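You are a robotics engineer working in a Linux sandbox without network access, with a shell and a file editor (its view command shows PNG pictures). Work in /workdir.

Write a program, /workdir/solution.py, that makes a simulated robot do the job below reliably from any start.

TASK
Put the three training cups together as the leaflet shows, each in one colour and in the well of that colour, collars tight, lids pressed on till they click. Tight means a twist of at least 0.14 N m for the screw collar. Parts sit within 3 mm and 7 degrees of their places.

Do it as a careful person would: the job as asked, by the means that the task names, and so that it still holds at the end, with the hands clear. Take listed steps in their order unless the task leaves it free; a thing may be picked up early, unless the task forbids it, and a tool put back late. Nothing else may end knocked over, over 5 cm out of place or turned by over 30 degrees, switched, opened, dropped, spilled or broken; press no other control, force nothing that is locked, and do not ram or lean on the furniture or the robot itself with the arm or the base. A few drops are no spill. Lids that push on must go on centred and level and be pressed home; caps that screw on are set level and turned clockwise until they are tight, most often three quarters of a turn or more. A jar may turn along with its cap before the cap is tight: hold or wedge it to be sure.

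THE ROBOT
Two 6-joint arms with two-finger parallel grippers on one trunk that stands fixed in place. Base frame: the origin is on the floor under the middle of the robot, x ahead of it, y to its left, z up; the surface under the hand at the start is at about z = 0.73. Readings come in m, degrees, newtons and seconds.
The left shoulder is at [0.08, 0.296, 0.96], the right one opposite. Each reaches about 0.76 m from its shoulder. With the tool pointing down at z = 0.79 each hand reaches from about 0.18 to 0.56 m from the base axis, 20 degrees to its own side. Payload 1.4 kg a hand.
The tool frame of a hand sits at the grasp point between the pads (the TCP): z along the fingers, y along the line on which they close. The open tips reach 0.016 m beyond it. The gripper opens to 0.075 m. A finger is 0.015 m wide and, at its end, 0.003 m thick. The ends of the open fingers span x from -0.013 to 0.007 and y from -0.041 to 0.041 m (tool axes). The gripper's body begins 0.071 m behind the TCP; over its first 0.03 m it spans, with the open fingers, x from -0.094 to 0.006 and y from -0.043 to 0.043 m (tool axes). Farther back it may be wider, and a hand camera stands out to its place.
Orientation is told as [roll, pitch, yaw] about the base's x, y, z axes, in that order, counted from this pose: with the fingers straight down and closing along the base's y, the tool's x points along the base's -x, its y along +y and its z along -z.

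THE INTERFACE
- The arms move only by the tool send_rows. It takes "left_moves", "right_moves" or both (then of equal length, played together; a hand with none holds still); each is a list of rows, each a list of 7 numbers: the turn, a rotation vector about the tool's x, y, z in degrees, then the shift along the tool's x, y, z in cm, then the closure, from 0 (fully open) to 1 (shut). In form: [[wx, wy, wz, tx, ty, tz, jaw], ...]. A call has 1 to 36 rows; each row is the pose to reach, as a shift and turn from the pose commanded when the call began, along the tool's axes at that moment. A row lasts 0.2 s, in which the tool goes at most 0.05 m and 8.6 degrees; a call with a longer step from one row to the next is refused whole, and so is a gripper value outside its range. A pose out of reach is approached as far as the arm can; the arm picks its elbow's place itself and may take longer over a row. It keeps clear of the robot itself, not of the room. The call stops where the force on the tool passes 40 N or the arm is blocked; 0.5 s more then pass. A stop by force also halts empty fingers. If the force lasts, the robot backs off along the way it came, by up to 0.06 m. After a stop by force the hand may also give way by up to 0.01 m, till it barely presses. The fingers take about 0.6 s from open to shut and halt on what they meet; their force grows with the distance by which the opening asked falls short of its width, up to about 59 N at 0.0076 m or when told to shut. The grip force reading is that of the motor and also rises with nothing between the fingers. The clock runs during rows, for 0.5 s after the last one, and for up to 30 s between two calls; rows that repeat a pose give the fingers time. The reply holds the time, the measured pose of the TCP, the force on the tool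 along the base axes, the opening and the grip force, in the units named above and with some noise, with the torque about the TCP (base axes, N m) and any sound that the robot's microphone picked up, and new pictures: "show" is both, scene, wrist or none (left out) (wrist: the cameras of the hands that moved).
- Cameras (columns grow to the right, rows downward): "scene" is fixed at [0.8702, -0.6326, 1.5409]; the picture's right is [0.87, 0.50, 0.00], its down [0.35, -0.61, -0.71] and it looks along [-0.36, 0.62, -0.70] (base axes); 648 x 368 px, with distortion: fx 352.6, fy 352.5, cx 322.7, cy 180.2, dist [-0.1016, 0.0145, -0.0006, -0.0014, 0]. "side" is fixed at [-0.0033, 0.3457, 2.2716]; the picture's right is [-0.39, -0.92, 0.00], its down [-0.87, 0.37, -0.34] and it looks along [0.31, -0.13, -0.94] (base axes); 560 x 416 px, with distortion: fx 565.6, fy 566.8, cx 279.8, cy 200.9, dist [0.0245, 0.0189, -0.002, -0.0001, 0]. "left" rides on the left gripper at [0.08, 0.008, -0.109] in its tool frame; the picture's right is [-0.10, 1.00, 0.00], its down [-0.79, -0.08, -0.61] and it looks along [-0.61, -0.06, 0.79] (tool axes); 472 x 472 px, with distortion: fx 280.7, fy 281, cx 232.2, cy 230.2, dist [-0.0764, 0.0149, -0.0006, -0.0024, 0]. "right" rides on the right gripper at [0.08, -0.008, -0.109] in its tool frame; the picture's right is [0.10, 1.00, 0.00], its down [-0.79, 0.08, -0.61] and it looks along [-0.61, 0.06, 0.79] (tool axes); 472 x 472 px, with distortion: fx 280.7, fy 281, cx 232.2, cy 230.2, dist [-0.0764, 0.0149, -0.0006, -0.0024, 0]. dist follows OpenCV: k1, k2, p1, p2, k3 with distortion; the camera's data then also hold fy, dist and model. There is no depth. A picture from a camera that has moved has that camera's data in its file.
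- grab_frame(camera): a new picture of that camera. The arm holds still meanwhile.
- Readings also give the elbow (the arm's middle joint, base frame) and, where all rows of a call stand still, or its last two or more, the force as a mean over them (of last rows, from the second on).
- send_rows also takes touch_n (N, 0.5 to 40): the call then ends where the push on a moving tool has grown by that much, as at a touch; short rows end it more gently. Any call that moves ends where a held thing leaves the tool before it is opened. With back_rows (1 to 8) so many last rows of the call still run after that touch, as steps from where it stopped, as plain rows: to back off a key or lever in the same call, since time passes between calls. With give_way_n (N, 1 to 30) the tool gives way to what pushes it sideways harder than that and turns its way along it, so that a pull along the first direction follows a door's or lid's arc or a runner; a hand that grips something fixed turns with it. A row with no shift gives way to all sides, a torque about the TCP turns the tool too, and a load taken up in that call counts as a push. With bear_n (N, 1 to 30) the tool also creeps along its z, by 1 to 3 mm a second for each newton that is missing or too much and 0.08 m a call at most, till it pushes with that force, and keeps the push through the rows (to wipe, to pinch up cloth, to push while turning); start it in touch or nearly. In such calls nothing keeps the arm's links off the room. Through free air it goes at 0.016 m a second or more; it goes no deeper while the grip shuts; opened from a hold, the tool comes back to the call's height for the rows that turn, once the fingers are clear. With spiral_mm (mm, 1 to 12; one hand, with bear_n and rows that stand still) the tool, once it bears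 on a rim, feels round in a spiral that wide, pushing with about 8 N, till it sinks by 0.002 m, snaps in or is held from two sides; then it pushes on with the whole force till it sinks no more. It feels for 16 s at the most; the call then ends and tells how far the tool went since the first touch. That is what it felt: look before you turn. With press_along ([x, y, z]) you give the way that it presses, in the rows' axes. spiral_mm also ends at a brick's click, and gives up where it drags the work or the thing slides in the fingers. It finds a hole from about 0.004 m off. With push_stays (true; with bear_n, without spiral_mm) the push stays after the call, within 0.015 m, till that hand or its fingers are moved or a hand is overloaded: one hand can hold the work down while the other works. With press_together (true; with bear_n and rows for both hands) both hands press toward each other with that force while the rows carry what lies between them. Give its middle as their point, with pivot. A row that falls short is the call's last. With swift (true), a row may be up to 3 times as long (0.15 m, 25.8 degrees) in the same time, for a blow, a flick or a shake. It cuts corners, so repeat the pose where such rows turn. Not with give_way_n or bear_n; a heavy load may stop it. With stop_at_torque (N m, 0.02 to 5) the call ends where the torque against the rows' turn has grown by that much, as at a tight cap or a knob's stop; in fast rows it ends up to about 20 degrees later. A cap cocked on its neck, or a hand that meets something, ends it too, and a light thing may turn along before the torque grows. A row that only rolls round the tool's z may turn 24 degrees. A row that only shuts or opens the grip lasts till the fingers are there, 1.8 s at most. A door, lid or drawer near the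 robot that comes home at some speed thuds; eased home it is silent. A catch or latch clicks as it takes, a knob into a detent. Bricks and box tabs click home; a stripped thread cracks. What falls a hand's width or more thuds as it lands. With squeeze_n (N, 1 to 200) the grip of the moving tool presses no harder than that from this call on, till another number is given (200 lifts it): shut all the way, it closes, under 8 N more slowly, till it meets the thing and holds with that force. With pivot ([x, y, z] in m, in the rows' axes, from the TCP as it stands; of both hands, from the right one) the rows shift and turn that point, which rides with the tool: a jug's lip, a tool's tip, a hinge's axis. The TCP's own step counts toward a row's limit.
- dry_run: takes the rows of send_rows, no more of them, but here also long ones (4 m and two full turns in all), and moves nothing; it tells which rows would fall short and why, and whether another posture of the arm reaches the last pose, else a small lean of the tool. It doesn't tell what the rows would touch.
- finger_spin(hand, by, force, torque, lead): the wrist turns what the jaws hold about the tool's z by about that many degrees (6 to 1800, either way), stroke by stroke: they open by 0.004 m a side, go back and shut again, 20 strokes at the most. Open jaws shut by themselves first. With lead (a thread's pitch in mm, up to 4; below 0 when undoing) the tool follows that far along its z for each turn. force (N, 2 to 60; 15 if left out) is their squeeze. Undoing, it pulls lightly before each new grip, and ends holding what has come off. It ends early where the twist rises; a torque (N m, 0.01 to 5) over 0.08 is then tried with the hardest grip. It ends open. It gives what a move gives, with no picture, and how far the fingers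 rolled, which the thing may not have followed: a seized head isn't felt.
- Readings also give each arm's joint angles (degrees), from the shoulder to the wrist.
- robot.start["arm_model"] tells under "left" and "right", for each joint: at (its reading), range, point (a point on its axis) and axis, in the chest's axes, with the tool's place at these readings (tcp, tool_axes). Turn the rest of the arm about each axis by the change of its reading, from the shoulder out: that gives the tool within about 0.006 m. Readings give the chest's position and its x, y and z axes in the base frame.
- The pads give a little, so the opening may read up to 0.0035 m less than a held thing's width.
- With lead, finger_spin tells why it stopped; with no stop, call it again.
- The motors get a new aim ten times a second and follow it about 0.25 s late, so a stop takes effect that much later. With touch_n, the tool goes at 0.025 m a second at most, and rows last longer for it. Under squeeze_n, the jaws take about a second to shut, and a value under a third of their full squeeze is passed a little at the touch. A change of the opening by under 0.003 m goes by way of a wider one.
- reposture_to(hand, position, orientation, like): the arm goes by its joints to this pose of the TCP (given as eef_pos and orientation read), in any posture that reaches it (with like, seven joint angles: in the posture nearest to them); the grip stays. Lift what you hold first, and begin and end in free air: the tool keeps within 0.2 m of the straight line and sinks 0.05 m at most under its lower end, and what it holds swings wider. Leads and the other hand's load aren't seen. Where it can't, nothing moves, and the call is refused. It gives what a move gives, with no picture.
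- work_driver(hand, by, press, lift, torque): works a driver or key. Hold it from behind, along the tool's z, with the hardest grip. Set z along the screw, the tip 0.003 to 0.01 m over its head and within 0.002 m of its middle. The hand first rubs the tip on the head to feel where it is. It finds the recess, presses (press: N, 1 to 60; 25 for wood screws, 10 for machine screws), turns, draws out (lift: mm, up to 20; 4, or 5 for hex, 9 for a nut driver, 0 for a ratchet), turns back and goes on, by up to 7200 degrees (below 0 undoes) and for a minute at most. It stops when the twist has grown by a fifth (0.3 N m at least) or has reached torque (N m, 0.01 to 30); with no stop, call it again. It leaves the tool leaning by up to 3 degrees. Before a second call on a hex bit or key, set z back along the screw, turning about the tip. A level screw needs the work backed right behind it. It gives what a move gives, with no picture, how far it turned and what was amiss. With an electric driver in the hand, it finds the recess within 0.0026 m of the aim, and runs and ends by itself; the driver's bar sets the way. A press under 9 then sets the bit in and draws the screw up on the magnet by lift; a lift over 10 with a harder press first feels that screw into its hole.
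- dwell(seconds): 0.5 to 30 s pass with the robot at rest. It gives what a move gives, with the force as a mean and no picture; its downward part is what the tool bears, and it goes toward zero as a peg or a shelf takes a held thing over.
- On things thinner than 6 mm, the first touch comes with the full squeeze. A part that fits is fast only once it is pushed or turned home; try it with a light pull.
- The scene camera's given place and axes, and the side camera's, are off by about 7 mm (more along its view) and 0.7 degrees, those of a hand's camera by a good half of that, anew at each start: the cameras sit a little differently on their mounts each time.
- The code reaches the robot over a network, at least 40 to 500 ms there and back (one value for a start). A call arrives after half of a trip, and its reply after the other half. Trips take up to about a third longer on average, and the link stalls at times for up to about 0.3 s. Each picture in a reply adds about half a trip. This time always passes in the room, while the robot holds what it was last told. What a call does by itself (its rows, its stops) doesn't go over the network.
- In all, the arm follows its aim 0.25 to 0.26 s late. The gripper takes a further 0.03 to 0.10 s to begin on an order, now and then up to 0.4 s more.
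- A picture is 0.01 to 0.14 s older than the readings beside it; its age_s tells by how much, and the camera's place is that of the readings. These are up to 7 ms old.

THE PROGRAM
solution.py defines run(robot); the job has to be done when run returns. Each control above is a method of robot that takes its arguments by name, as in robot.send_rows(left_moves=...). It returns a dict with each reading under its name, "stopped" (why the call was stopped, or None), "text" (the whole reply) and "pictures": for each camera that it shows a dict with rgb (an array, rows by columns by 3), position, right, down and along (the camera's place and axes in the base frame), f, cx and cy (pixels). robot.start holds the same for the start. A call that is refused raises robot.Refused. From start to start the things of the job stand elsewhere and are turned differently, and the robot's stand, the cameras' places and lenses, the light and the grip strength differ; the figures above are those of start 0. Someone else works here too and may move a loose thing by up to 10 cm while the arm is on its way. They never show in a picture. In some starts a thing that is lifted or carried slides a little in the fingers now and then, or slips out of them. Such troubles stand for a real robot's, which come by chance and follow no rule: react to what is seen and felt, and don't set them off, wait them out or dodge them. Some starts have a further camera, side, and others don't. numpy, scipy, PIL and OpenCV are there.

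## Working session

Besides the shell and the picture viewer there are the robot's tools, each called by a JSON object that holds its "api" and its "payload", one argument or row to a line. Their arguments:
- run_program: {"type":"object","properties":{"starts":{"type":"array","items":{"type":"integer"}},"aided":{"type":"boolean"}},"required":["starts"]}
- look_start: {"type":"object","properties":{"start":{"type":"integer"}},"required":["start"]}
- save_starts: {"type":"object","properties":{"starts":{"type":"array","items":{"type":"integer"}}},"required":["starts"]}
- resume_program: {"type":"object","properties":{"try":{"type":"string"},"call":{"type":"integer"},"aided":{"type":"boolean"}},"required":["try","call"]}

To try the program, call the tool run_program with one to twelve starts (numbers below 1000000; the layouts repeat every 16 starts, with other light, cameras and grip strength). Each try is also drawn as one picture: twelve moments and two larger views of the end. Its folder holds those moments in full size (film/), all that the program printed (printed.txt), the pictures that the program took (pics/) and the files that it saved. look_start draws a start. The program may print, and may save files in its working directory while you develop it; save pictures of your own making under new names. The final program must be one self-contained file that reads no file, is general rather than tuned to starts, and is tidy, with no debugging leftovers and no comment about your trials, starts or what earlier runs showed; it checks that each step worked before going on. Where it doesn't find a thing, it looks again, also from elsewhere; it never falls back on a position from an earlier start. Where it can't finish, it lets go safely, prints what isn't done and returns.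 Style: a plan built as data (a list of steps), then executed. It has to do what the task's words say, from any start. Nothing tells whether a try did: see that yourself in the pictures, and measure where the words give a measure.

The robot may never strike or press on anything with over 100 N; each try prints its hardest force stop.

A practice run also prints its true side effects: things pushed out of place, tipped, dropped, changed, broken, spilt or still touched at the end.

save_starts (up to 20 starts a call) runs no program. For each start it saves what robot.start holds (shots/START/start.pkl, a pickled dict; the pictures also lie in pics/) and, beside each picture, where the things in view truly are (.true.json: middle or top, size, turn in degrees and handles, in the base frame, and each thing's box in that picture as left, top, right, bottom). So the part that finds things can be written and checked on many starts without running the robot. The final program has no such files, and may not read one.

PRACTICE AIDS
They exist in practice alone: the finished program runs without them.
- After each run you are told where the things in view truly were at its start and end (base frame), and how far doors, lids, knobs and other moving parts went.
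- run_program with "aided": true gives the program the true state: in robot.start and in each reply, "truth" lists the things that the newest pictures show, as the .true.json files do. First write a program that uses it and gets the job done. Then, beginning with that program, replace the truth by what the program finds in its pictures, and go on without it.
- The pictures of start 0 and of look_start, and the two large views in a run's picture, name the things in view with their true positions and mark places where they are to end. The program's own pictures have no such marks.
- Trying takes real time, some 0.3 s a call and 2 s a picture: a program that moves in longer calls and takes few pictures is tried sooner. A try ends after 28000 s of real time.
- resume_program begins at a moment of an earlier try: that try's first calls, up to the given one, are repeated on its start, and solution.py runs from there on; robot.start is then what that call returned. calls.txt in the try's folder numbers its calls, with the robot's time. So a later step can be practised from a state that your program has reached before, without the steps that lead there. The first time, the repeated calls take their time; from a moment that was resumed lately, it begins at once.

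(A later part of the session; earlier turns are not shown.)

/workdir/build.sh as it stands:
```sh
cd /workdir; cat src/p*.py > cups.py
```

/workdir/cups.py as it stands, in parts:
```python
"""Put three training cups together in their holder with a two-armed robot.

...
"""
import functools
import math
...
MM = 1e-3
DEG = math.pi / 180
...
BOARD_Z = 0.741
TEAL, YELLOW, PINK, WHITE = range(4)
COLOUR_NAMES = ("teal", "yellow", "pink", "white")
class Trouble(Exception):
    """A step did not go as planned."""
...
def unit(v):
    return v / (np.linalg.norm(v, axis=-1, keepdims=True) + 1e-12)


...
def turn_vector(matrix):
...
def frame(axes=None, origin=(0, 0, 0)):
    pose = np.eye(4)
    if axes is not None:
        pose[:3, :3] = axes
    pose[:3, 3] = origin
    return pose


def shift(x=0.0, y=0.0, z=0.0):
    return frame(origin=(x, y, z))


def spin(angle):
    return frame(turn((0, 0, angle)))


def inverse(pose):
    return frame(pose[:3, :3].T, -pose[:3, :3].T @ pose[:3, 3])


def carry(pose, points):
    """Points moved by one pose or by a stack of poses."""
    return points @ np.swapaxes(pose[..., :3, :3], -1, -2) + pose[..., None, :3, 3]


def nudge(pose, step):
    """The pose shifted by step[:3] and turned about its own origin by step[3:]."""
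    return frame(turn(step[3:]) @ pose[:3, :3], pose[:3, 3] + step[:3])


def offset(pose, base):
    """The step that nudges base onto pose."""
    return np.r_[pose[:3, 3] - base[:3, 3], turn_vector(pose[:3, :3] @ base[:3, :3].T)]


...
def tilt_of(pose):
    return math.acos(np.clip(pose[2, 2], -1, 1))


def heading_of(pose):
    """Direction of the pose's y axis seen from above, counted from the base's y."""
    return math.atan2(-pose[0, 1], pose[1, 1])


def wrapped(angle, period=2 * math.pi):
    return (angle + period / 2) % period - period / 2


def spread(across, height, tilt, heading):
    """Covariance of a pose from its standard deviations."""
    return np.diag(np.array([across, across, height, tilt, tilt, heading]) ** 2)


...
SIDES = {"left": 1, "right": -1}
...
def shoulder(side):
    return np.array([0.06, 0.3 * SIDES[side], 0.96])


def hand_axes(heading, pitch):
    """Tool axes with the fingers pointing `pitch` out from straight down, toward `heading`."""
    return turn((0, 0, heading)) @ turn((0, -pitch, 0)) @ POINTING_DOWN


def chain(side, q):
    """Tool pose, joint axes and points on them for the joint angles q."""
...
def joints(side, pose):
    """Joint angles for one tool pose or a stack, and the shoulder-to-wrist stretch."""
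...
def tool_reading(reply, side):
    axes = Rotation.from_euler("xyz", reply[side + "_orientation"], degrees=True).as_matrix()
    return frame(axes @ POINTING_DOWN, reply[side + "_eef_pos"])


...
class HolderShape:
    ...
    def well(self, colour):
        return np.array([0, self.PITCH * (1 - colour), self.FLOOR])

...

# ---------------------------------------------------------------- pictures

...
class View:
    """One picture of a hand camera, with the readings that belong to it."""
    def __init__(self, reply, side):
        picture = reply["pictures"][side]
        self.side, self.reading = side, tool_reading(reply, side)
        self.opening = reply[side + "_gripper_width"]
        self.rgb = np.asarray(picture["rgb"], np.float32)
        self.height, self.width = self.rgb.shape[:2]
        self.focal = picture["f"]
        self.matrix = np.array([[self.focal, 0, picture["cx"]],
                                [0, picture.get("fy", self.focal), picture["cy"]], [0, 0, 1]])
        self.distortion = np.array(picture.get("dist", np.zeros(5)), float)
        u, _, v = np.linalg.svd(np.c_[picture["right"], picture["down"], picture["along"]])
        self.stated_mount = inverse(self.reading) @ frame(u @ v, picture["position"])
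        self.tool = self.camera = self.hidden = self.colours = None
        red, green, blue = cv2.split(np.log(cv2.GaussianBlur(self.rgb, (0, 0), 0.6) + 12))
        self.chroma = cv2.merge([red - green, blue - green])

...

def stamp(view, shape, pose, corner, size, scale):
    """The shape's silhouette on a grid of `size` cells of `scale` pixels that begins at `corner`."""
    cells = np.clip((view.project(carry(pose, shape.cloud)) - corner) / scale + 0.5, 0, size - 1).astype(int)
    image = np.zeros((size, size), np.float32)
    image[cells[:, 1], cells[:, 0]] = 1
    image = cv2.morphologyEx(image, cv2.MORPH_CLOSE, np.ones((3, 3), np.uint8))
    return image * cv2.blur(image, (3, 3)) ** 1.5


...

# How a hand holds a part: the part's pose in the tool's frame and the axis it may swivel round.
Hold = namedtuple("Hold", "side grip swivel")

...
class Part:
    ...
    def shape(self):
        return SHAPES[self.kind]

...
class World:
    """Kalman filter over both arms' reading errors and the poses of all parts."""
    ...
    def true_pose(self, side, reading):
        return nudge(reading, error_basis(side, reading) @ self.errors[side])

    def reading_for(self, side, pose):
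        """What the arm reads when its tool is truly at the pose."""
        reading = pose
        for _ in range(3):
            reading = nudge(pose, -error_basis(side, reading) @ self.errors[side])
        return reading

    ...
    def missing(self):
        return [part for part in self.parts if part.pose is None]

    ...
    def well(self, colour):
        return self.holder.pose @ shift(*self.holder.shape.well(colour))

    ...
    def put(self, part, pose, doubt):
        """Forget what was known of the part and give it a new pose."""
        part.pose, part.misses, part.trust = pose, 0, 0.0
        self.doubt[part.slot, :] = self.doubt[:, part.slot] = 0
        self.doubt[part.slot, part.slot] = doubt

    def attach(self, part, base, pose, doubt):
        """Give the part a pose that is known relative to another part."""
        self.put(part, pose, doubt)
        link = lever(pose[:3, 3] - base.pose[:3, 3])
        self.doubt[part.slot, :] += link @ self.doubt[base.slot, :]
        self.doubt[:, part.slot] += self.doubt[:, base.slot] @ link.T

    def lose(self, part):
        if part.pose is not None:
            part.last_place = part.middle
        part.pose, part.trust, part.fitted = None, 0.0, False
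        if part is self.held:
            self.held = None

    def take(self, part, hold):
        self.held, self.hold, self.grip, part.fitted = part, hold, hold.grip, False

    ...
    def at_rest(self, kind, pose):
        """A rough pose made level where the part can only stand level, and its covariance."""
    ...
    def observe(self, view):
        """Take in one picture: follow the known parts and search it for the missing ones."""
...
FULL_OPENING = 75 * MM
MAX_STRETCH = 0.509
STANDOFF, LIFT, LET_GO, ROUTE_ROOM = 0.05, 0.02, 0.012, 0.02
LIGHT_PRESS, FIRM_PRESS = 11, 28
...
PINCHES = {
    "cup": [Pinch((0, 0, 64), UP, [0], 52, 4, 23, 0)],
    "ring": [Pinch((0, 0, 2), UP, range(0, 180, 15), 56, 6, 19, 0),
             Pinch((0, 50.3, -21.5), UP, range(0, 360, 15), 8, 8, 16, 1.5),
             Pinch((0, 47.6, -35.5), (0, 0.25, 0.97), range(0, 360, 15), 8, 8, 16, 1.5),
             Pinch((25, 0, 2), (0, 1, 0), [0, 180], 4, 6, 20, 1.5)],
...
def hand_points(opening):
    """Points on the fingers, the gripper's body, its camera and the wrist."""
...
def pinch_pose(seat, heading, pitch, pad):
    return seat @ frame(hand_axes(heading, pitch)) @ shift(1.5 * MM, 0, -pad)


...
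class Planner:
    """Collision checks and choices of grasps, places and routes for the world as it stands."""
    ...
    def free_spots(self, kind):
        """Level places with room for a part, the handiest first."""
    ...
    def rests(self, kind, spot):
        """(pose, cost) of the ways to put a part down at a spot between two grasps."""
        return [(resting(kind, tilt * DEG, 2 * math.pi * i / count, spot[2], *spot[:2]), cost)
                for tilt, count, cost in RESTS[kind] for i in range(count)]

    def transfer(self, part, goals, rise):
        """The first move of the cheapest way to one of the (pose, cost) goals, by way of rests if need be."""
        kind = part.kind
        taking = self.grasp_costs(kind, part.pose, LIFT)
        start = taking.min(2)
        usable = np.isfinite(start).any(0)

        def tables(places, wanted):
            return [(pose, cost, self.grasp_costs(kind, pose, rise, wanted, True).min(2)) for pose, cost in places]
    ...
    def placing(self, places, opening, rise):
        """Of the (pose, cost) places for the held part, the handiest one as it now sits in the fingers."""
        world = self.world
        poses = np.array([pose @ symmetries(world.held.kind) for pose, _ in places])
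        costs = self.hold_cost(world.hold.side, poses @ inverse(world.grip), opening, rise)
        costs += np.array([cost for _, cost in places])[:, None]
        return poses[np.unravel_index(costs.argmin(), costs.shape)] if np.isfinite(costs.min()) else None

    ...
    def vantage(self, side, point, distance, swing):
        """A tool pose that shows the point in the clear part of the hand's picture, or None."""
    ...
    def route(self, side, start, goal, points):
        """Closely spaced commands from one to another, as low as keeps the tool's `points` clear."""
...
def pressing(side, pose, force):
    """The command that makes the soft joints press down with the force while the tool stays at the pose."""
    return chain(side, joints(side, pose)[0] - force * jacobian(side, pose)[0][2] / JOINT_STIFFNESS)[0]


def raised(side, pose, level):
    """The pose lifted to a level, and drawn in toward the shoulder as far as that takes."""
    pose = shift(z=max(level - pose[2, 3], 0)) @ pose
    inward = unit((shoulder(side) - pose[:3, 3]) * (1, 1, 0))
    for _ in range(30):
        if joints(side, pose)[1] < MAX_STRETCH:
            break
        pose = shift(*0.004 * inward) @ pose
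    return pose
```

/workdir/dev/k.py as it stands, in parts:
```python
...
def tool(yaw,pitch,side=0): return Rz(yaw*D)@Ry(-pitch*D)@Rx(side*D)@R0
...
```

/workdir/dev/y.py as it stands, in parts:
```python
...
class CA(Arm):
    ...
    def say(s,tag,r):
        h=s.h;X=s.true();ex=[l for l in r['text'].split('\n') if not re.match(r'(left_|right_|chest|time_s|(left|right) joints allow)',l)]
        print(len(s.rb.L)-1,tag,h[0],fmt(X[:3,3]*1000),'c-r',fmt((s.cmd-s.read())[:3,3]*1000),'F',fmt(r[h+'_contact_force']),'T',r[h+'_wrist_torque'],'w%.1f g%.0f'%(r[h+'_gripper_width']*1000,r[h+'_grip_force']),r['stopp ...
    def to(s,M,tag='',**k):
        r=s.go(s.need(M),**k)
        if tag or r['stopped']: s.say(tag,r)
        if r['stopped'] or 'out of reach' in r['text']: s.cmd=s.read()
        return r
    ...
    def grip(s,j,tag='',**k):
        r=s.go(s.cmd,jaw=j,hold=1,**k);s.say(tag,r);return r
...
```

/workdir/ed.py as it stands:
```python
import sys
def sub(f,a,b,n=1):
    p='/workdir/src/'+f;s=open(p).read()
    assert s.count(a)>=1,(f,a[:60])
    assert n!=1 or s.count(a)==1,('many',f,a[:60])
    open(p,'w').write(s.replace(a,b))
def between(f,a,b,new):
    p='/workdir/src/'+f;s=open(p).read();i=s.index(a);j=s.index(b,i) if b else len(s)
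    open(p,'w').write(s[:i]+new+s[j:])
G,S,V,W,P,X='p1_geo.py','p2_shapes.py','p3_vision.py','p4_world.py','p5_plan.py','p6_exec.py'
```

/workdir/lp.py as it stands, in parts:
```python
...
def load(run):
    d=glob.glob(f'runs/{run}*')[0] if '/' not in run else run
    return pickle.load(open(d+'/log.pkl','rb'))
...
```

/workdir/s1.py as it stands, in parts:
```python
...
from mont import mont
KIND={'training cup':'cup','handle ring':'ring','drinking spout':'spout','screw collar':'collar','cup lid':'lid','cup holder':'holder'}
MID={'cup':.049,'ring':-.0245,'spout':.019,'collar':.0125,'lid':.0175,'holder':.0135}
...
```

```bash
cd /workdir && cat > src/p6_exec.py <<'E'


# ---------------------------------------------------------------- one arm

MAX_ROWS = 36
DITHER = np.array([0.6, 1.4, -1.2, 1.0, 0.9, 0.8]) * DEG
FULL_SQUEEZE = 200


def paced(path, reach, swing):
    """Rows along a path, each at most `reach` and `swing` long, that start and end gently."""
    steps = [offset(b, a) for a, b in zip(path, path[1:])]
    marks = np.cumsum([0] + [max(np.linalg.norm(step[:3]) / reach, np.linalg.norm(step[3:]) / swing, 1e-6)
                             for step in steps])
    counts = np.arange(math.ceil(marks[-1]) + 3) + 1
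    speeds = np.minimum(np.minimum(counts, counts[::-1]), 3)
    places = np.interp(marks[-1] * np.cumsum(speeds) / speeds.sum(), marks, np.arange(len(path)))
    return [nudge(path[i], (place - i) * steps[i]) for place in places for i in [min(int(place), len(steps) - 1)]]


class Arm:
    """Moves one hand. Poses are true ones; commands are in the terms of the arm's readings."""

    def __init__(self, robot, world, side):
        self.robot, self.world, self.side = robot, world, side
        self.reply = robot.start
        self.command, self.opening = self.reading, FULL_OPENING
        self.lag = np.zeros(6)
        self.parked = False

    @property
    def reading(self):
        return tool_reading(self.reply, self.side)

    @property
    def pose(self):
        return self.world.true_pose(self.side, self.reading)

    @property
    def width(self):
        return self.reply[self.side + "_gripper_width"]

    @property
    def held(self):
        return self.world.held if self.world.held and self.world.hold.side == self.side else None

    def send(self, commands, **options):
        """Run through the commands; gives the reason if a stop ended that early."""
        self.parked = False
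        while len(commands):
            rows = []
            for step in inverse(self.command) @ np.array(commands[:MAX_ROWS]):
                rotation = turn_vector(step[:3, :3]) / DEG
                if np.linalg.norm(rotation) > 150:
                    break
                rows.append([*rotation.tolist(), *(100 * step[:3, 3]).tolist(), float(1 - self.opening / FULL_OPENING)])
            self.reply = self.robot.send_rows(**{self.side + "_moves": rows}, **options)
            stop = self.reply["stopped"] or ("out of reach" in self.reply["text"] and "a pose was out of reach")
            self.command, commands = self.reading if stop else commands[len(rows) - 1], commands[len(rows):]
            part = self.held
            if part and ("left the tool" in str(stop) or self.width < self.world.hold.width - 6 * MM):
                part.pose = self.pose @ self.world.grip
                self.world.lose(part)
                raise Trouble(f"the {part} slipped out of the fingers")
            if stop:
                return stop
        return None

    def move(self, commands):
        stop = self.send(commands)
        if stop:
            raise Trouble(f"the {self.side} arm did not get through: {stop}")

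    def command_for(self, pose):
        return within_reach(self.side, nudge(self.world.reading_for(self.side, pose), self.lag))

    def travel(self, pose):
        """Go to the pose through free air."""
        points = hand_points(round(self.width, 3))
        if self.held:
            points = np.r_[points, carry(self.world.grip, self.held.shape.cloud[::5])]
        path = Planner(self.world).route(self.side, self.command, self.command_for(pose), points)
        self.move([*paced(path, 0.025 if self.held else 0.04, 7.5 * DEG), path[-1]])

    def creep(self, *poses):
        """Go slowly through the poses, shaking the joints a little so that friction does not hold them back."""
        path = paced([self.command, *map(self.command_for, poses)], 7 * MM, 2.5 * DEG)[1:]
        sizes = [1] * (len(path) - 1) + list(np.linspace(1, 0, 12))
        self.move([chain(self.side, joints(self.side, path[min(i, len(path) - 1)])[0] + (-1) ** i * size * DITHER)[0]
                   for i, size in enumerate(sizes)])

    def error(self, pose, point=(0, 0, 0)):
        """The step that is left to the pose, at a point of the tool."""
        return offset(pose @ shift(*point), self.pose @ shift(*point))

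    def settle(self, pose, tolerance, point=(0, 0, 0)):
        """Bring a point of the tool to rest within the tolerance of where the pose has it."""
        for _ in range(5):
            error = self.error(pose, point)
            if np.linalg.norm(error[:3]) < tolerance and np.linalg.norm(error[3:]) < 1.2 * DEG:
                return
            self.creep(pose)
            error = self.error(pose)
            if np.linalg.norm(error[:3]) > 9 * MM:
                raise Trouble(f"something is in the way of the {self.side} hand")
            if np.linalg.norm(self.error(pose, point)[:3]) >= tolerance or np.linalg.norm(error[3:]) >= 1.2 * DEG:
                self.lag = np.clip(self.lag + 0.6 * error, -LAG_LIMIT, LAG_LIMIT)

    def view(self):
        self.send([self.command], show="wrist")
        return View(self.reply, self.side)

    def look(self):
        self.world.observe(self.view())

    def open(self, opening):
        opening = min(opening, FULL_OPENING)
        if self.held:
            self.world.held = None
        if opening != self.opening:
            self.opening = opening
            self.send([self.command] * 2)

    def close(self, squeeze, width):
        """Grip a thing of the given width."""
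        self.opening = 0.0
        self.send([self.command] * 2, squeeze_n=squeeze)
        if not -4.5 * MM < self.width - width < 3 * MM:
            raise Trouble(f"the {self.side} hand did not get the grip it meant to")

    def back_off(self):
        """Draw the fingers back along their own length."""
        self.creep(self.pose @ shift(z=-STANDOFF))

    def rise(self, height):
        self.creep(shift(z=height) @ self.pose)

    def park(self):
        if not self.parked:
            sign = SIDES[self.side]
            self.travel(frame(hand_axes(sign * 45 * DEG, 10 * DEG), (0.28, sign * 0.52, 0.98)))
            self.parked = True


# ---------------------------------------------------------------- the job

# For each part: what it sits on, its height over the cup's bottom when set on, how deep it
# then is in or over its base, and how far above that it is clear of everything on the cup.
Seat = namedtuple("Seat", "base height entry clear")
SEATS = {
    "cup": Seat("holder", 0.0, 19.6 * MM, 20 * MM),
    "ring": Seat("cup", 80 * MM, 18 * MM, 18 * MM),
    "spout": Seat("cup", 91.6 * MM, 6.3 * MM, 7 * MM),
    "collar": Seat("cup", 91 * MM, 7 * MM, 39 * MM),
    "lid": Seat("collar", 109.5 * MM, 2 * MM, 21 * MM),
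}
HOME_HEIGHTS = {"collar": 84.5 * MM, "lid": 103.5 * MM}
SQUEEZE = 15
TIGHT_TORQUE = 0.2

SURVEY = {"left": [(0.48, 0.05), (0.64, 0.12), (0.62, 0.36), (0.42, 0.44), (0.36, 0.24)],
          "right": [(0.48, 0.0), (0.66, -0.1), (0.64, -0.33), (0.5, -0.47), (0.38, -0.34), (0.36, -0.12)]}


def alike(a, b, distance, angle):
    step = offset(a, b)
    return np.linalg.norm(step[:3]) < distance and np.linalg.norm(step[3:]) < angle


class Job:
    def __init__(self, robot):
        self.robot, self.world = robot, World()
        self.arms = {side: Arm(robot, self.world, side) for side in SIDES}
        self.chosen = {(part.kind, part.colour): part for part in self.world.parts if part.colour != WHITE}

    def arm(self, side):
        """The arm, once the other one is out of its way."""
        for other in self.arms.values():
            if other.side != side:
                other.park()
        return self.arms[side]

    # ------------------------------------------------------------ finding things

    def face(self, side, point, distance=0.3, swing=0.0):
        """Bring the hand's camera to bear on a point; gives the arm, or None if it cannot."""
        pose = Planner(self.world).vantage(side, point, distance, swing)
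        if pose is None:
            return None
        arm = self.arm(side)
        arm.travel(pose)
        arm.open(FULL_OPENING)
        return arm

    def look_at(self, point, distance=0.3, swing=0.0):
        for side in sorted(SIDES, key=lambda side: -SIDES[side] * point[1] + 0.08 * self.arms[side].parked):
            arm = self.face(side, point, distance, swing)
            if arm:
                return arm.look()

    def survey(self):
        """Look over the whole table, with the fingers in the pictures telling how each camera sits."""
        for side, places in SURVEY.items():
            arms = (self.face(side, np.array([*place, BOARD_Z]), 0.32) for place in places)
            views = [arm.view() for arm in arms if arm] + [View(self.robot.start, side)]
            self.world.mounts[side] = steady_mount(views)
            for view in views:
                self.world.observe(view)
        self.search(self.world.holder)
        for part in self.world.missing():
            self.search(part, rounds=1, needed=False)

    def search(self, part, rounds=3, needed=True):
        """Look from more places until the part is found, first where it last was."""
        places = [np.array([*place, BOARD_Z]) for places in SURVEY.values() for place in places]
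        if part.last_place is not None:
            near = np.r_[part.last_place[:2], BOARD_Z]
            places = sorted([near, *places], key=lambda place: np.linalg.norm(place - near))
        for distance, swing in ((0.29, 25 * DEG), (0.26, -25 * DEG), (0.22, 0))[:rounds]:
            for place in places:
                if part.pose is None:
                    self.look_at(place, distance, swing)
        if part.pose is None and needed:
            raise Trouble(f"the {part} is nowhere to be seen")

    # ------------------------------------------------------------ seats

    def base(self, kind, colour):
        return self.world.holder if kind == "cup" else self.chosen[SEATS[kind].base, colour]

    def seat(self, kind, colour):
        """Where the part rests when it is set on; a ring's handles then lie across the holder."""
        world, base = self.world, self.base(kind, colour)
        self.search(base)
        if kind == "cup":
            return world.well(colour)
        height = self.chosen["cup", colour].pose[2, 3] + SEATS[kind].height
        over = base.pose[:3, 3] + base.pose[:3, 2] * (height - base.pose[2, 3])
        return shift(*over) @ spin(heading_of(world.holder.pose if world.holder.pose is not None else world.board) + math.pi / 2)

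    def sits(self, part, colour):
        """Whether the part is level and at its seat."""
        gap = part.pose[:3, 3] - self.seat(part.kind, colour)[:3, 3]
        play = 4 * MM if part.kind in ("spout", "lid") else 3 * MM
        return (np.linalg.norm(gap[:2]) < play and -8 * MM * (part.kind in HOME_HEIGHTS) - 2.5 * MM < gap[2] < 2.5 * MM
                and tilt_of(part.pose) < 6 * DEG)

    def skew(self, colour):
        """How far the ring's handles are turned from lying across the holder."""
        return wrapped(heading_of(self.chosen["ring", colour].pose) - heading_of(self.seat("ring", colour)), math.pi)

    def goals(self, kind, colour):
        seat = self.seat(kind, colour)
        if kind != "ring":
            return [(seat, 0)]
        return [(seat @ spin(angle * DEG), abs(angle) / 30 if abs(angle) < 20 else 4) for angle in range(-90, 90, 15)]

    # ------------------------------------------------------------ moving parts

    def pick(self, part, side, grasp):
        """Take the part, unless a close look shows that it is not where it was thought to be."""
        arm, planned = self.arm(side), part.pose @ grasp.pose
        arm.open(grasp.opening)
        arm.travel(planned @ shift(z=-STANDOFF))
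        arm.look()
        if not part.seen:
            self.world.lose(part)
        if not part.seen or not alike(part.pose @ grasp.pose, planned, 8 * MM, 10 * DEG):
            return
        arm.creep(part.pose @ grasp.pose @ shift(z=-STANDOFF), part.pose @ grasp.pose @ shift(z=-8 * MM))
        arm.look()
        if not part.seen or not alike(part.pose @ grasp.pose, planned, 10 * MM, 12 * DEG):
            return arm.back_off()
        arm.settle(part.pose @ grasp.pose, 1.5 * MM)
        arm.close(SQUEEZE, grasp.width)
        self.world.take(part, Hold(side, inverse(grasp.pose), grasp.swivel, grasp.width))
        arm.rise(1.5 * LIFT)
        arm.look()

    def lower(self, arm, target, entry, clear):
        """Carry the held part over `target()`, line it up by sight and lower it; tells whether it went in."""
        world, part = self.world, arm.held

        def hand(height):
            return shift(z=height) @ target() @ inverse(world.grip)

        def line_up(height, tolerance):
            for _ in range(4):
                arm.settle(hand(height), tolerance, world.grip[:3, 3])
                arm.look()
                if part.seen and np.linalg.norm(arm.error(hand(height), world.grip[:3, 3])[:2]) < 1.4 * tolerance:
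                    return
            if not part.seen:
                raise Trouble(f"the {part} is not to be seen in the fingers")

        arm.travel(hand(clear + 0.02))
        arm.look()
        if clear > entry + 0.01:
            line_up(clear + 5 * MM, 2 * MM)
        line_up(entry + 4 * MM, 0.6 * MM if entry else 3 * MM)
        for depth in ([entry - 7 * MM] if entry > 0.01 else []) + [-0.5 * MM]:
            arm.creep(hand(depth))
            if arm.error(hand(depth), world.grip[:3, 3])[2] < -3.5 * MM:
                arm.creep(hand(entry + 4 * MM))
                return False
        return True

    def let_go(self, arm):
        arm.open(arm.width + LET_GO + 2 * MM)
        arm.back_off()

    def put_down(self, arm, place):
        """Put the held part on the table, to take it again with another grasp."""
        part = arm.held
        self.lower(arm, lambda: place, 0, 0)
        pose = arm.pose @ self.world.grip
        self.let_go(arm)
        self.world.put(part, *self.world.at_rest(part.kind, pose))
        arm.look()

    def set_on(self, arm, colour, place):
        """Set the held part on its seat and look whether it sits."""
        part = arm.held
        seat = SEATS[part.kind]
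        turned = spin(heading_of(place) - heading_of(self.seat(part.kind, colour)))

        def target():
            return self.seat(part.kind, colour) @ turned

        if not self.lower(arm, target, seat.entry, seat.clear):
            raise Trouble(f"the {part} would not go on")
        self.let_go(arm)
        self.world.attach(part, self.base(part.kind, colour), target(), spread(1.5 * MM, 1.5 * MM, 2 * DEG, 5 * DEG))
        arm.look()

    def deliver(self, part, colour, planned=None):
        """Bring the held part to its seat, or to a rest if the grasp does not allow that."""
        planner, arm = Planner(self.world, part), self.arms[self.world.hold.side]
        opening, rise = arm.width + LET_GO, SEATS[part.kind].clear + 0.01
        goals = self.goals(part.kind, colour)
        if planned is None or abs(planned[2, 3] - goals[0][0][2, 3]) < 3 * MM and alike(shift(*planned[:3, 3]), shift(*goals[0][0][:3, 3]), 0.02, 1):
            place = planner.placing(goals, opening, rise)
            if place is not None:
                return self.set_on(arm, colour, place)
        else:
            place = planner.placing([(planned, 0)], opening, LIFT)
            if place is not None:
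                return self.put_down(arm, place)
        self.put_aside(arm)

    def put_aside(self, arm):
        planner, kind = Planner(self.world, arm.held), arm.held.kind
        for spot in planner.free_spots(kind):
            place = planner.placing(planner.rests(kind, spot), arm.width + LET_GO, LIFT)
            if place is not None:
                return self.put_down(arm, place)
        raise Trouble(f"there is no place to put the {arm.held} down")

    def choose_spout(self, colour):
        """The spout for a cup: one that is already on it, or else the nearest that is free."""
        seat = self.seat("spout", colour)[:3, 3]
        free = [part for part in self.world.parts if part.kind == "spout" and not part.fitted]
        self.chosen["spout", colour] = self.world.held or min(
            free, key=lambda part: np.inf if part.pose is None else np.linalg.norm(part.middle - seat))

    # ------------------------------------------------------------ the steps

    def fit(self, kind, colour):
        """Get a part to its seat."""
        for _ in range(8):
            if kind == "spout":
                self.choose_spout(colour)
            part, planned = self.chosen[kind, colour], None
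            if part is not self.world.held:
                self.search(part)
                if part.seen and self.sits(part, colour) and (kind != "ring" or abs(self.skew(colour)) < 22 * DEG):
                    part.fitted = True
                    return
                side, grasp, planned, _ = Planner(self.world, part).transfer(part, self.goals(kind, colour),
                                                                             SEATS[kind].clear + 0.01)
                self.pick(part, side, grasp)
            if part is self.world.held:
                self.deliver(part, colour, planned)
        raise Trouble(f"the {part} does not come to sit")

    def reach_round(self, part, colour, height, stroke):
        """Bring the open fingers round a part on its cup; gives the arm and its poses along a clockwise stroke."""
        def seat():
            return shift(*part.pose[:2, 3], self.chosen["cup", colour].pose[2, 3] + height)

        side, pitch, first, last = Planner(self.world, part).stroke(seat(), stroke)

        def hand(share):
            return pinch_pose(seat(), first + share * (last - first), pitch, 9 * MM)

        arm = self.arm(side)
        arm.open(FULL_OPENING)
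        arm.travel(hand(0) @ shift(z=-STANDOFF))
        arm.look()
        if not (part.seen and self.sits(part, colour)):
            raise Trouble(f"the {part} no longer sits on its cup")
        arm.creep(hand(0) @ shift(z=-STANDOFF), hand(0))
        return arm, hand, first - last

    def twist(self, arm, hand, start, end, force, **options):
        """Grip, press down with the force, turn from one share of the stroke to another and let go."""
        shares = np.linspace(start, end, 41)
        arm.settle(hand(start), 1.5 * MM)
        arm.close(FULL_SQUEEZE, PINCHES["collar"][0].width * MM)
        path = [pressing(arm.side, arm.command_for(hand(share)), force) for share in shares]
        arm.move(paced([arm.command, path[0]], 0.015, 7 * DEG))
        stop = arm.send(paced(path, 0.03, 7 * DEG), **options)
        if not stop:
            arm.move(paced([arm.command, arm.command_for(hand(end))], 0.015, 7 * DEG))
        arm.open(FULL_OPENING)
        return stop

    def swing(self, arm, hand, share):
        """Turn the open fingers round the collar to a share of the stroke, and look."""
        shares = np.linspace(0, 1, 41)
        now = min(shares, key=lambda share: np.linalg.norm(arm.error(hand(share))[3:]))
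        arm.move(paced([arm.command, *(arm.command_for(hand(s)) for s in np.linspace(now, share, 21))], 0.03, 7.5 * DEG))
        arm.creep(hand(share))
        arm.look()

    def lack(self, part, colour):
        """How far the part is above where it ends when screwed or pressed home."""
        return part.pose[2, 3] - self.chosen["cup", colour].pose[2, 3] - HOME_HEIGHTS[part.kind]

    def screw(self, colour):
        """Turn the collar until it is down and so tight that the cup, pressed into its well, turns along."""
        world, collar, ring = self.world, self.chosen["collar", colour], self.chosen["ring", colour]
        arm, hand, stroke = self.reach_round(collar, colour, 99.5 * MM, 120)
        force, felt = LIGHT_PRESS, False
        for count in range(math.ceil(1500 * DEG / stroke)):
            if count * stroke > 470 * DEG:
                force = FIRM_PRESS
            share = min(40 * DEG / stroke, 1) if felt else 1
            before = heading_of(ring.pose)
            stop = self.twist(arm, hand, 0, share, force, stop_at_torque=3 * TIGHT_TORQUE if felt else TIGHT_TORQUE)
            self.swing(arm, hand, 0)
            along = abs(wrapped(heading_of(ring.pose) - before, math.pi)) > 12 * DEG
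            if felt and (along or stop) and self.lack(collar, colour) < 2 * MM:
                break
            felt = force == FIRM_PRESS and "torque" in str(stop)
            if along or stop:
                force = FIRM_PRESS
        else:
            raise Trouble(f"the {collar} does not come tight")
        for _ in range(6):
            skew = self.skew(colour)
            if abs(skew) < 3 * DEG:
                break
            share = min(abs(skew) / stroke, 1)
            if skew < 0:
                self.swing(arm, hand, share)
            self.twist(arm, hand, *((share, 0) if skew < 0 else (0, share)), 0)
            self.swing(arm, hand, 0)
        arm.back_off()

    def press(self, colour):
        """Press the lid down until it clicks."""
        lid = self.chosen["lid", colour]
        arm, hand, _ = self.reach_round(lid, colour, 124 * MM, 0)
        arm.settle(hand(0), 1.2 * MM)
        arm.close(40, PINCHES["lid"][0].width * MM)
        rest, clicked = arm.command, False
        for force in (15, 22, 27, 32):
            if not clicked:
                arm.send(paced([arm.command, pressing(arm.side, rest, force)], 8 * MM, 4 * DEG))
                clicked = "snap" in arm.reply["text"] or "click" in arm.reply["text"]
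        arm.move(paced([arm.command, arm.reading], 0.015, 7 * DEG))
        self.let_go(arm)
        self.world.attach(lid, self.base("lid", colour), lid.pose, spread(MM, 5 * MM, 2 * DEG, DEG))
        arm.look()
        if not clicked and self.lack(lid, colour) > 2 * MM:
            raise Trouble(f"the {lid} did not click")

    # ------------------------------------------------------------ going through the plan

    def recover(self):
        """Get the hands clear of whatever they were at."""
        for arm in self.arms.values():
            if not arm.parked:
                with contextlib.suppress(Trouble):
                    if arm.held:
                        arm.rise(LIFT)
                    else:
                        arm.open(max(arm.opening, arm.width + LET_GO))
                        arm.back_off()

    def attempt(self, step):
        """Do a step, trying anew after a trouble; tells whether it got done."""
        for _ in range(4):
            try:
                step.action(self, *step.arguments)
                return True
            except (Trouble, self.robot.Refused) as trouble:
                print(f"{step.text}: {trouble}")
                self.recover()
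        for arm in self.arms.values():
            if arm.held:
                with contextlib.suppress(Trouble):
                    self.put_aside(arm)
        return False

    def withdraw(self):
        for arm in self.arms.values():
            arm.park()


Step = namedtuple("Step", "text action arguments colour")


def for_each_cup(*stages):
    return [Step(text.format(COLOUR_NAMES[colour]), action, (*arguments, colour), colour)
            for colour in (TEAL, YELLOW, PINK) for text, action, *arguments in stages]


PLAN = [
    [Step("look over the table", Job.survey, (), None)],
    for_each_cup(("stand the {} cup in its well", Job.fit, "cup")),
    for_each_cup(("put the ring on the {} cup", Job.fit, "ring")),
    for_each_cup(("put a spout on the {} cup", Job.fit, "spout")),
    for_each_cup(("set the collar on the {} cup", Job.fit, "collar"), ("screw the {} collar tight", Job.screw)),
    for_each_cup(("set the lid on the {} cup", Job.fit, "lid"), ("press the {} lid till it clicks", Job.press)),
    [Step("take the hands away", Job.withdraw, (), None)],
]


def run(robot):
    job, undone = Job(robot), []
    for stage in PLAN:
        for step in stage:
            if step.colour is not None and step.colour in [other.colour for other in undone] or not job.attempt(step):
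                undone.append(step)
    for step in undone:
        print("Not done:", step.text)
E
python3 - <<'E'
from ed import *
sub(G,'import functools','import contextlib\nimport functools')
sub(W,'''the part's pose in the tool's frame and the axis it may swivel round.
Hold = namedtuple("Hold", "side grip swivel")''','''the part's pose in the tool's frame, the axis it may swivel round, its width.
Hold = namedtuple("Hold", "side grip swivel width")''')
sub(X,'FULL_SQUEEZE = 200\n','LAG_LIMIT = np.array([8 * MM] * 3 + [2.5 * DEG] * 3)\nFULL_SQUEEZE = 200\n')
between(P,'def raised(',None,'''def within_reach(side, pose):
    """The pose drawn in toward the shoulder as far as the arm's length asks."""
    inward = unit((shoulder(side) - pose[:3, 3]) * (1, 1, 0))
    for _ in range(200):
        if joints(side, pose)[1] < FULL_STRETCH:
            break
        pose = shift(*MM * inward) @ pose
    return pose


def raised(side, pose, level):
    return within_reach(side, shift(z=max(level - pose[2, 3], 0)) @ pose)
''')
sub(P,'MAX_STRETCH = 0.509','MAX_STRETCH, FULL_STRETCH = 0.509, 0.513')
sub(V,'def stamp(view','''def steady_mount(views):
    """The camera's seat as the clearer of several pictures have it."""
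    found = sorted(map(find_mount, views), key=lambda entry: -entry[1])
    mounts = [mount for mount, quality in found if quality > 0.75 * found[0][1]]
    return nudge(mounts[0], np.median([offset(mount, mounts[0]) for mount in mounts], 0))


def stamp(view''')
E
cat > dev/wrap.py <<'E'
"""dev wrapper: traces cups.py, saves snapshots for resume"""
import sys,os,time,pickle,re,traceback,builtins,json
os.environ['OMP_NUM_THREADS']=os.environ['OPENBLAS_NUM_THREADS']='1'
sys.path.insert(0,'/workdir')
import numpy as np,cv2
cv2.setNumThreads(1)
import cups as C
from cups import *
KIND={'training cup':'cup','handle ring':'ring','drinking spout':'spout','screw collar':'collar','cup lid':'lid','cup holder':'holder'}
MID={'cup':.049,'ring':-.0245,'spout':.019,'collar':.0125,'lid':.0175,'holder':.0135}
def mid(p): return p.pose[:3,3]+p.pose[:3,2]*MID[p.kind]
def f1(a,k=1000): return '['+' '.join('%.1f'%(v*k) for v in a)+']'
class Rob:
    def __init__(s,r,n=0): s.r=r;s.start=r.start;s.Refused=r.Refused;s.n=n;s.last=r.start;s.log=open('log.pk','wb')
    def send_rows(s,**k):
        r=s.r.send_rows(**k);s.n+=1;s.last=r
        q={a:b for a,b in r.items() if a!='pictures'};q['pictures']={c:{a:b for a,b in p.items() if a!='rgb'} for c,p in r.get('pictures',{}).items()}
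        pickle.dump((s.n,k,q),s.log);s.log.flush()
        ex=[l for l in r['text'].split('\n') if not re.match(r'(left_|right_|chest|time_s|taken|stops so far|truth|(left|right) joints allow)',l)]
        if ex: say('   !!',*ex)
        return r
F=None;R=None;T0=time.time()
def say(*a): builtins.print(R.n,'%.0fs'%R.last['time_s'],*a,file=F,flush=True)
def truth_of(p):
    c=[t for t in R.last.get('truth',[]) if KIND.get(t['name'])==p.kind]
    if not c or p.pose is None: return None
    t=min(c,key=lambda t:np.linalg.norm(mid(p)-t['centre']))
    return t if np.linalg.norm(mid(p)-t['centre'])<.03 else None
def show(p):
    if p.pose is None: return f'{p} LOST'
    t=truth_of(p)
    return f"{p} {f1(p.pose[:3,3])} t{tilt_of(p.pose)/DEG:.1f} h{heading_of(p.pose)/DEG:.0f} "+('q%.2f/%d'%(p.seen.quality,p.seen.count) if p.seen else 'UNSEEN')+(f" err{f1(mid(p)-t['centre'])} T{t['tilt']} Y{t['yaw']}" if t else '')
FOCUS=[]
def patch(cls,name,pre=None,post=None):
    f=getattr(cls,name)
    def g(*a,**k):
        if pre: pre(*a,**k)
        r=f(*a,**k)
        if post: post(r,*a,**k)
        return r
    setattr(cls,name,g)
def desc(side,M):
    q,d=joints(side,M);return f'{side[0]} {f1(M[:3,3])} q{np.round(q[3:]/DEG).astype(int)} d{d:.3f} lean{math.acos(-M[2,2])/DEG:.0f}'
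def focus(job):
    out=[]
    for k in FOCUS:
        p=job.world.holder if k[0]=='holder' else job.chosen.get(k)
        if p: out.append(p)
    return out
def install(job):
    w=job.world;old={}
    def obs_pre(s,v):
        old.clear();old.update({p:p.pose is not None and p.middle for p in s.parts})
        if SAVE: pickle.dump(s,open('w/%04d_%s.pk'%(R.n,v.side),'wb'))
    def obs_post(r,s,v):
        ch=[('+' if old[p] is False else '-' if p.pose is None else '~')+str(p) for p in s.parts if (old[p] is False)!=(p.pose is None) or p.pose is not None and p is not s.held and np.linalg.norm(p.middle-old[p])>.012]
        say('  look',v.side[0],*ch,'|',' | '.join(show(p) for p in focus(job)),*(['grip',f1(offset(s.grip,s.hold.grip)[:3]),f1(offset(s.grip,s.hold.grip)[3:],1/DEG),'w%.1f'%(v.opening*1000)] if s.held else []))
    patch(World,'observe',obs_pre,obs_post)
    patch(Planner,'transfer',None,lambda r,s,p,*a:say(' plan',show(p),desc(r.side,p.pose@r.grasp.pose),'b%.0f w%.0f c%.1f'%(math.acos(-r.grasp.pose[2,2])/DEG,r.grasp.width*1000,r.cost),'->',f1(r.place[:3,3])))
    patch(Planner,'placing',None,lambda r,s,*a:say(' placing',None if r is None else desc(w.hold.side,r@inverse(w.grip))))
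    patch(Planner,'stroke',None,lambda r,s,*a:say(' stroke',r[0],f1(r[1:],1/DEG)))
    patch(Arm,'creep',None,lambda r,s,*p:say('    creep',f1(s.error(p[-1])[:3]),f1(s.error(p[-1])[3:],1/DEG),'lag',f1(s.lag[:3]),'F',s.reply[s.side+'_contact_force']))
    patch(Arm,'travel',None,lambda r,s,p:say('    travel',desc(s.side,p),f1(s.error(p)[:3])))
    patch(Arm,'close',None,lambda r,s,*a:say('    closed %.1f'%(s.width*1000)))
    patch(Job,'twist',None,lambda r,s,arm,h,a,b,f,**k:say('   twist %.2f %.2f F%d'%(a,b,f),k,bool(r)))
    patch(Job,'let_go',lambda s,arm:say('    let go'))
SAVE=True
def main(robot,resume=None,stop=None,only=None):
    global F,R,FOCUS
    F=open('out.txt','w');R=Rob(robot);os.makedirs('w',exist_ok=True)
    C.print=lambda *a:say('PRINT',*a)
    job=Job(R);first=0
    if resume:
        first,R.n,w,arms,ch=pickle.load(open(resume,'rb'));job.world=w;job.chosen=ch
        for s,d in arms.items(): job.arms[s].__dict__.update(d,world=w,reply=robot.start)
    install(job);att=Job.attempt;steps=[s for st in C.PLAN for s in st]
    def attempt(j,step):
        i=steps.index(step) if step in steps else 99
        if i<first or stop and i>=stop or only and i not in only: return True
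        pickle.dump((i,R.n,j.world,{s:{k:v for k,v in a.__dict__.items() if k not in('robot','world','reply')} for s,a in j.arms.items()},j.chosen),open('w/step%02d_%d.pk'%(i,R.n),'wb'))
        a=step.arguments;c=step.colour
        FOCUS[:]=[] if c is None else [(a[0],c),(SEATS[a[0]].base,c)] if len(a)==2 else [('collar',c),('ring',c),('cup',c)] if 'screw' in step.text else [('lid',c),('collar',c)]
        say('=====',i,step.text,'real %.0f cpu %.0f'%(time.time()-T0,time.process_time()));r=att(j,step)
        if i==0:
            for p in j.world.parts: say('   ',show(p))
        return r
    Job.attempt=attempt;C.Job=type('J',(),{'__new__':lambda *a:job})
    try: C.run(R)
    except Exception: traceback.print_exc(file=F)
    say('END real %.0f cpu %.0f'%(time.time()-T0,time.process_time()))
    for p in job.world.parts: say('   ',show(p))
E
cat > sol.sh <<'E'
# usage: sol.sh "args of main"
cd /workdir; sh build.sh; cat > solution.py <<EOF
import sys
sys.path.insert(0,'/workdir/dev')
import wrap
def run(robot): wrap.main(robot,$1)
EOF
python3 -c "import cups"
E
sh sol.sh "stop=4"
```

```text
(no output)
```

{"api": "run_program", "payload": {
  "starts": [0],
  "aided": true
}}

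```text
start 0: the program ran to its end; ended at 322 s after 109 calls; force stops 0; side effects: none; picture: runs/019_start0/film.png
truly, at the start (base frame, m): training cup middle [0.405, 0.454, 0.79], turned -77.0 degrees; handle ring middle [0.656, -0.068, 0.764], turned -144.0 degrees; drinking spout middle [0.367, -0.252, 0.749], turned 122.0 degrees; training cup middle [0.343, 0.296, 0.779], turned 71.0 degrees; handle ring middle [0.578, 0.271, 0.77], turned -17.0 degrees; drinking spout middle [0.346, -0.11, 0.749], turned -109.0 degrees; training cup middle [0.532, 0.405, 0.79], turned 134.0 degrees; handle ring middle [0.342, 0.166, 0.759], turned -153.0 degrees; drinking spout middle [0.379, -0.382, 0.754], turned -5.0 degrees; screw collar middle [0.688, -0.251, 0.75], turned -44.0 degrees; cup lid middle [0.595, -0.383, 0.758], turned 44.0 degrees; screw collar middle [0.685, -0.344, 0.751], turned -126.0 degrees; cup lid middle [0.558, -0.097, 0.758], turned 89.0 degrees; screw collar middle [0.484, -0.358, 0.753], turned 65.0 degrees; cup lid middle [0.515, -0.182, 0.758], turned -132.0 degrees; cup holder middle [0.455, 0.04, 0.754], turned -90.0 degrees
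truly, at the end (base frame, m): training cup middle [0.455, 0.135, 0.797], turned -116.0 degrees; handle ring middle [0.656, -0.068, 0.764], turned -144.0 degrees; drinking spout middle [0.367, -0.252, 0.749], turned 122.0 degrees; training cup middle [0.455, 0.04, 0.797], turned 46.0 degrees; handle ring middle [0.578, 0.271, 0.77], turned -17.0 degrees; drinking spout middle [0.346, -0.11, 0.749], turned -109.0 degrees; training cup middle [0.455, -0.054, 0.797], turned 83.0 degrees; handle ring middle [0.342, 0.166, 0.759], turned -153.0 degrees; drinking spout middle [0.379, -0.382, 0.754], turned -5.0 degrees; screw collar middle [0.688, -0.251, 0.75], turned -44.0 degrees; cup lid middle [0.595, -0.383, 0.758], turned 44.0 degrees; screw collar middle [0.685, -0.344, 0.751], turned -126.0 degrees; cup lid middle [0.558, -0.097, 0.758], turned 89.0 degrees; screw collar middle [0.484, -0.358, 0.753], turned 65.0 degrees; cup lid middle [0.515, -0.182, 0.758], turned -132.0 degrees; cup holder middle [0.455, 0.04, 0.754], turned -90.0 degrees
```

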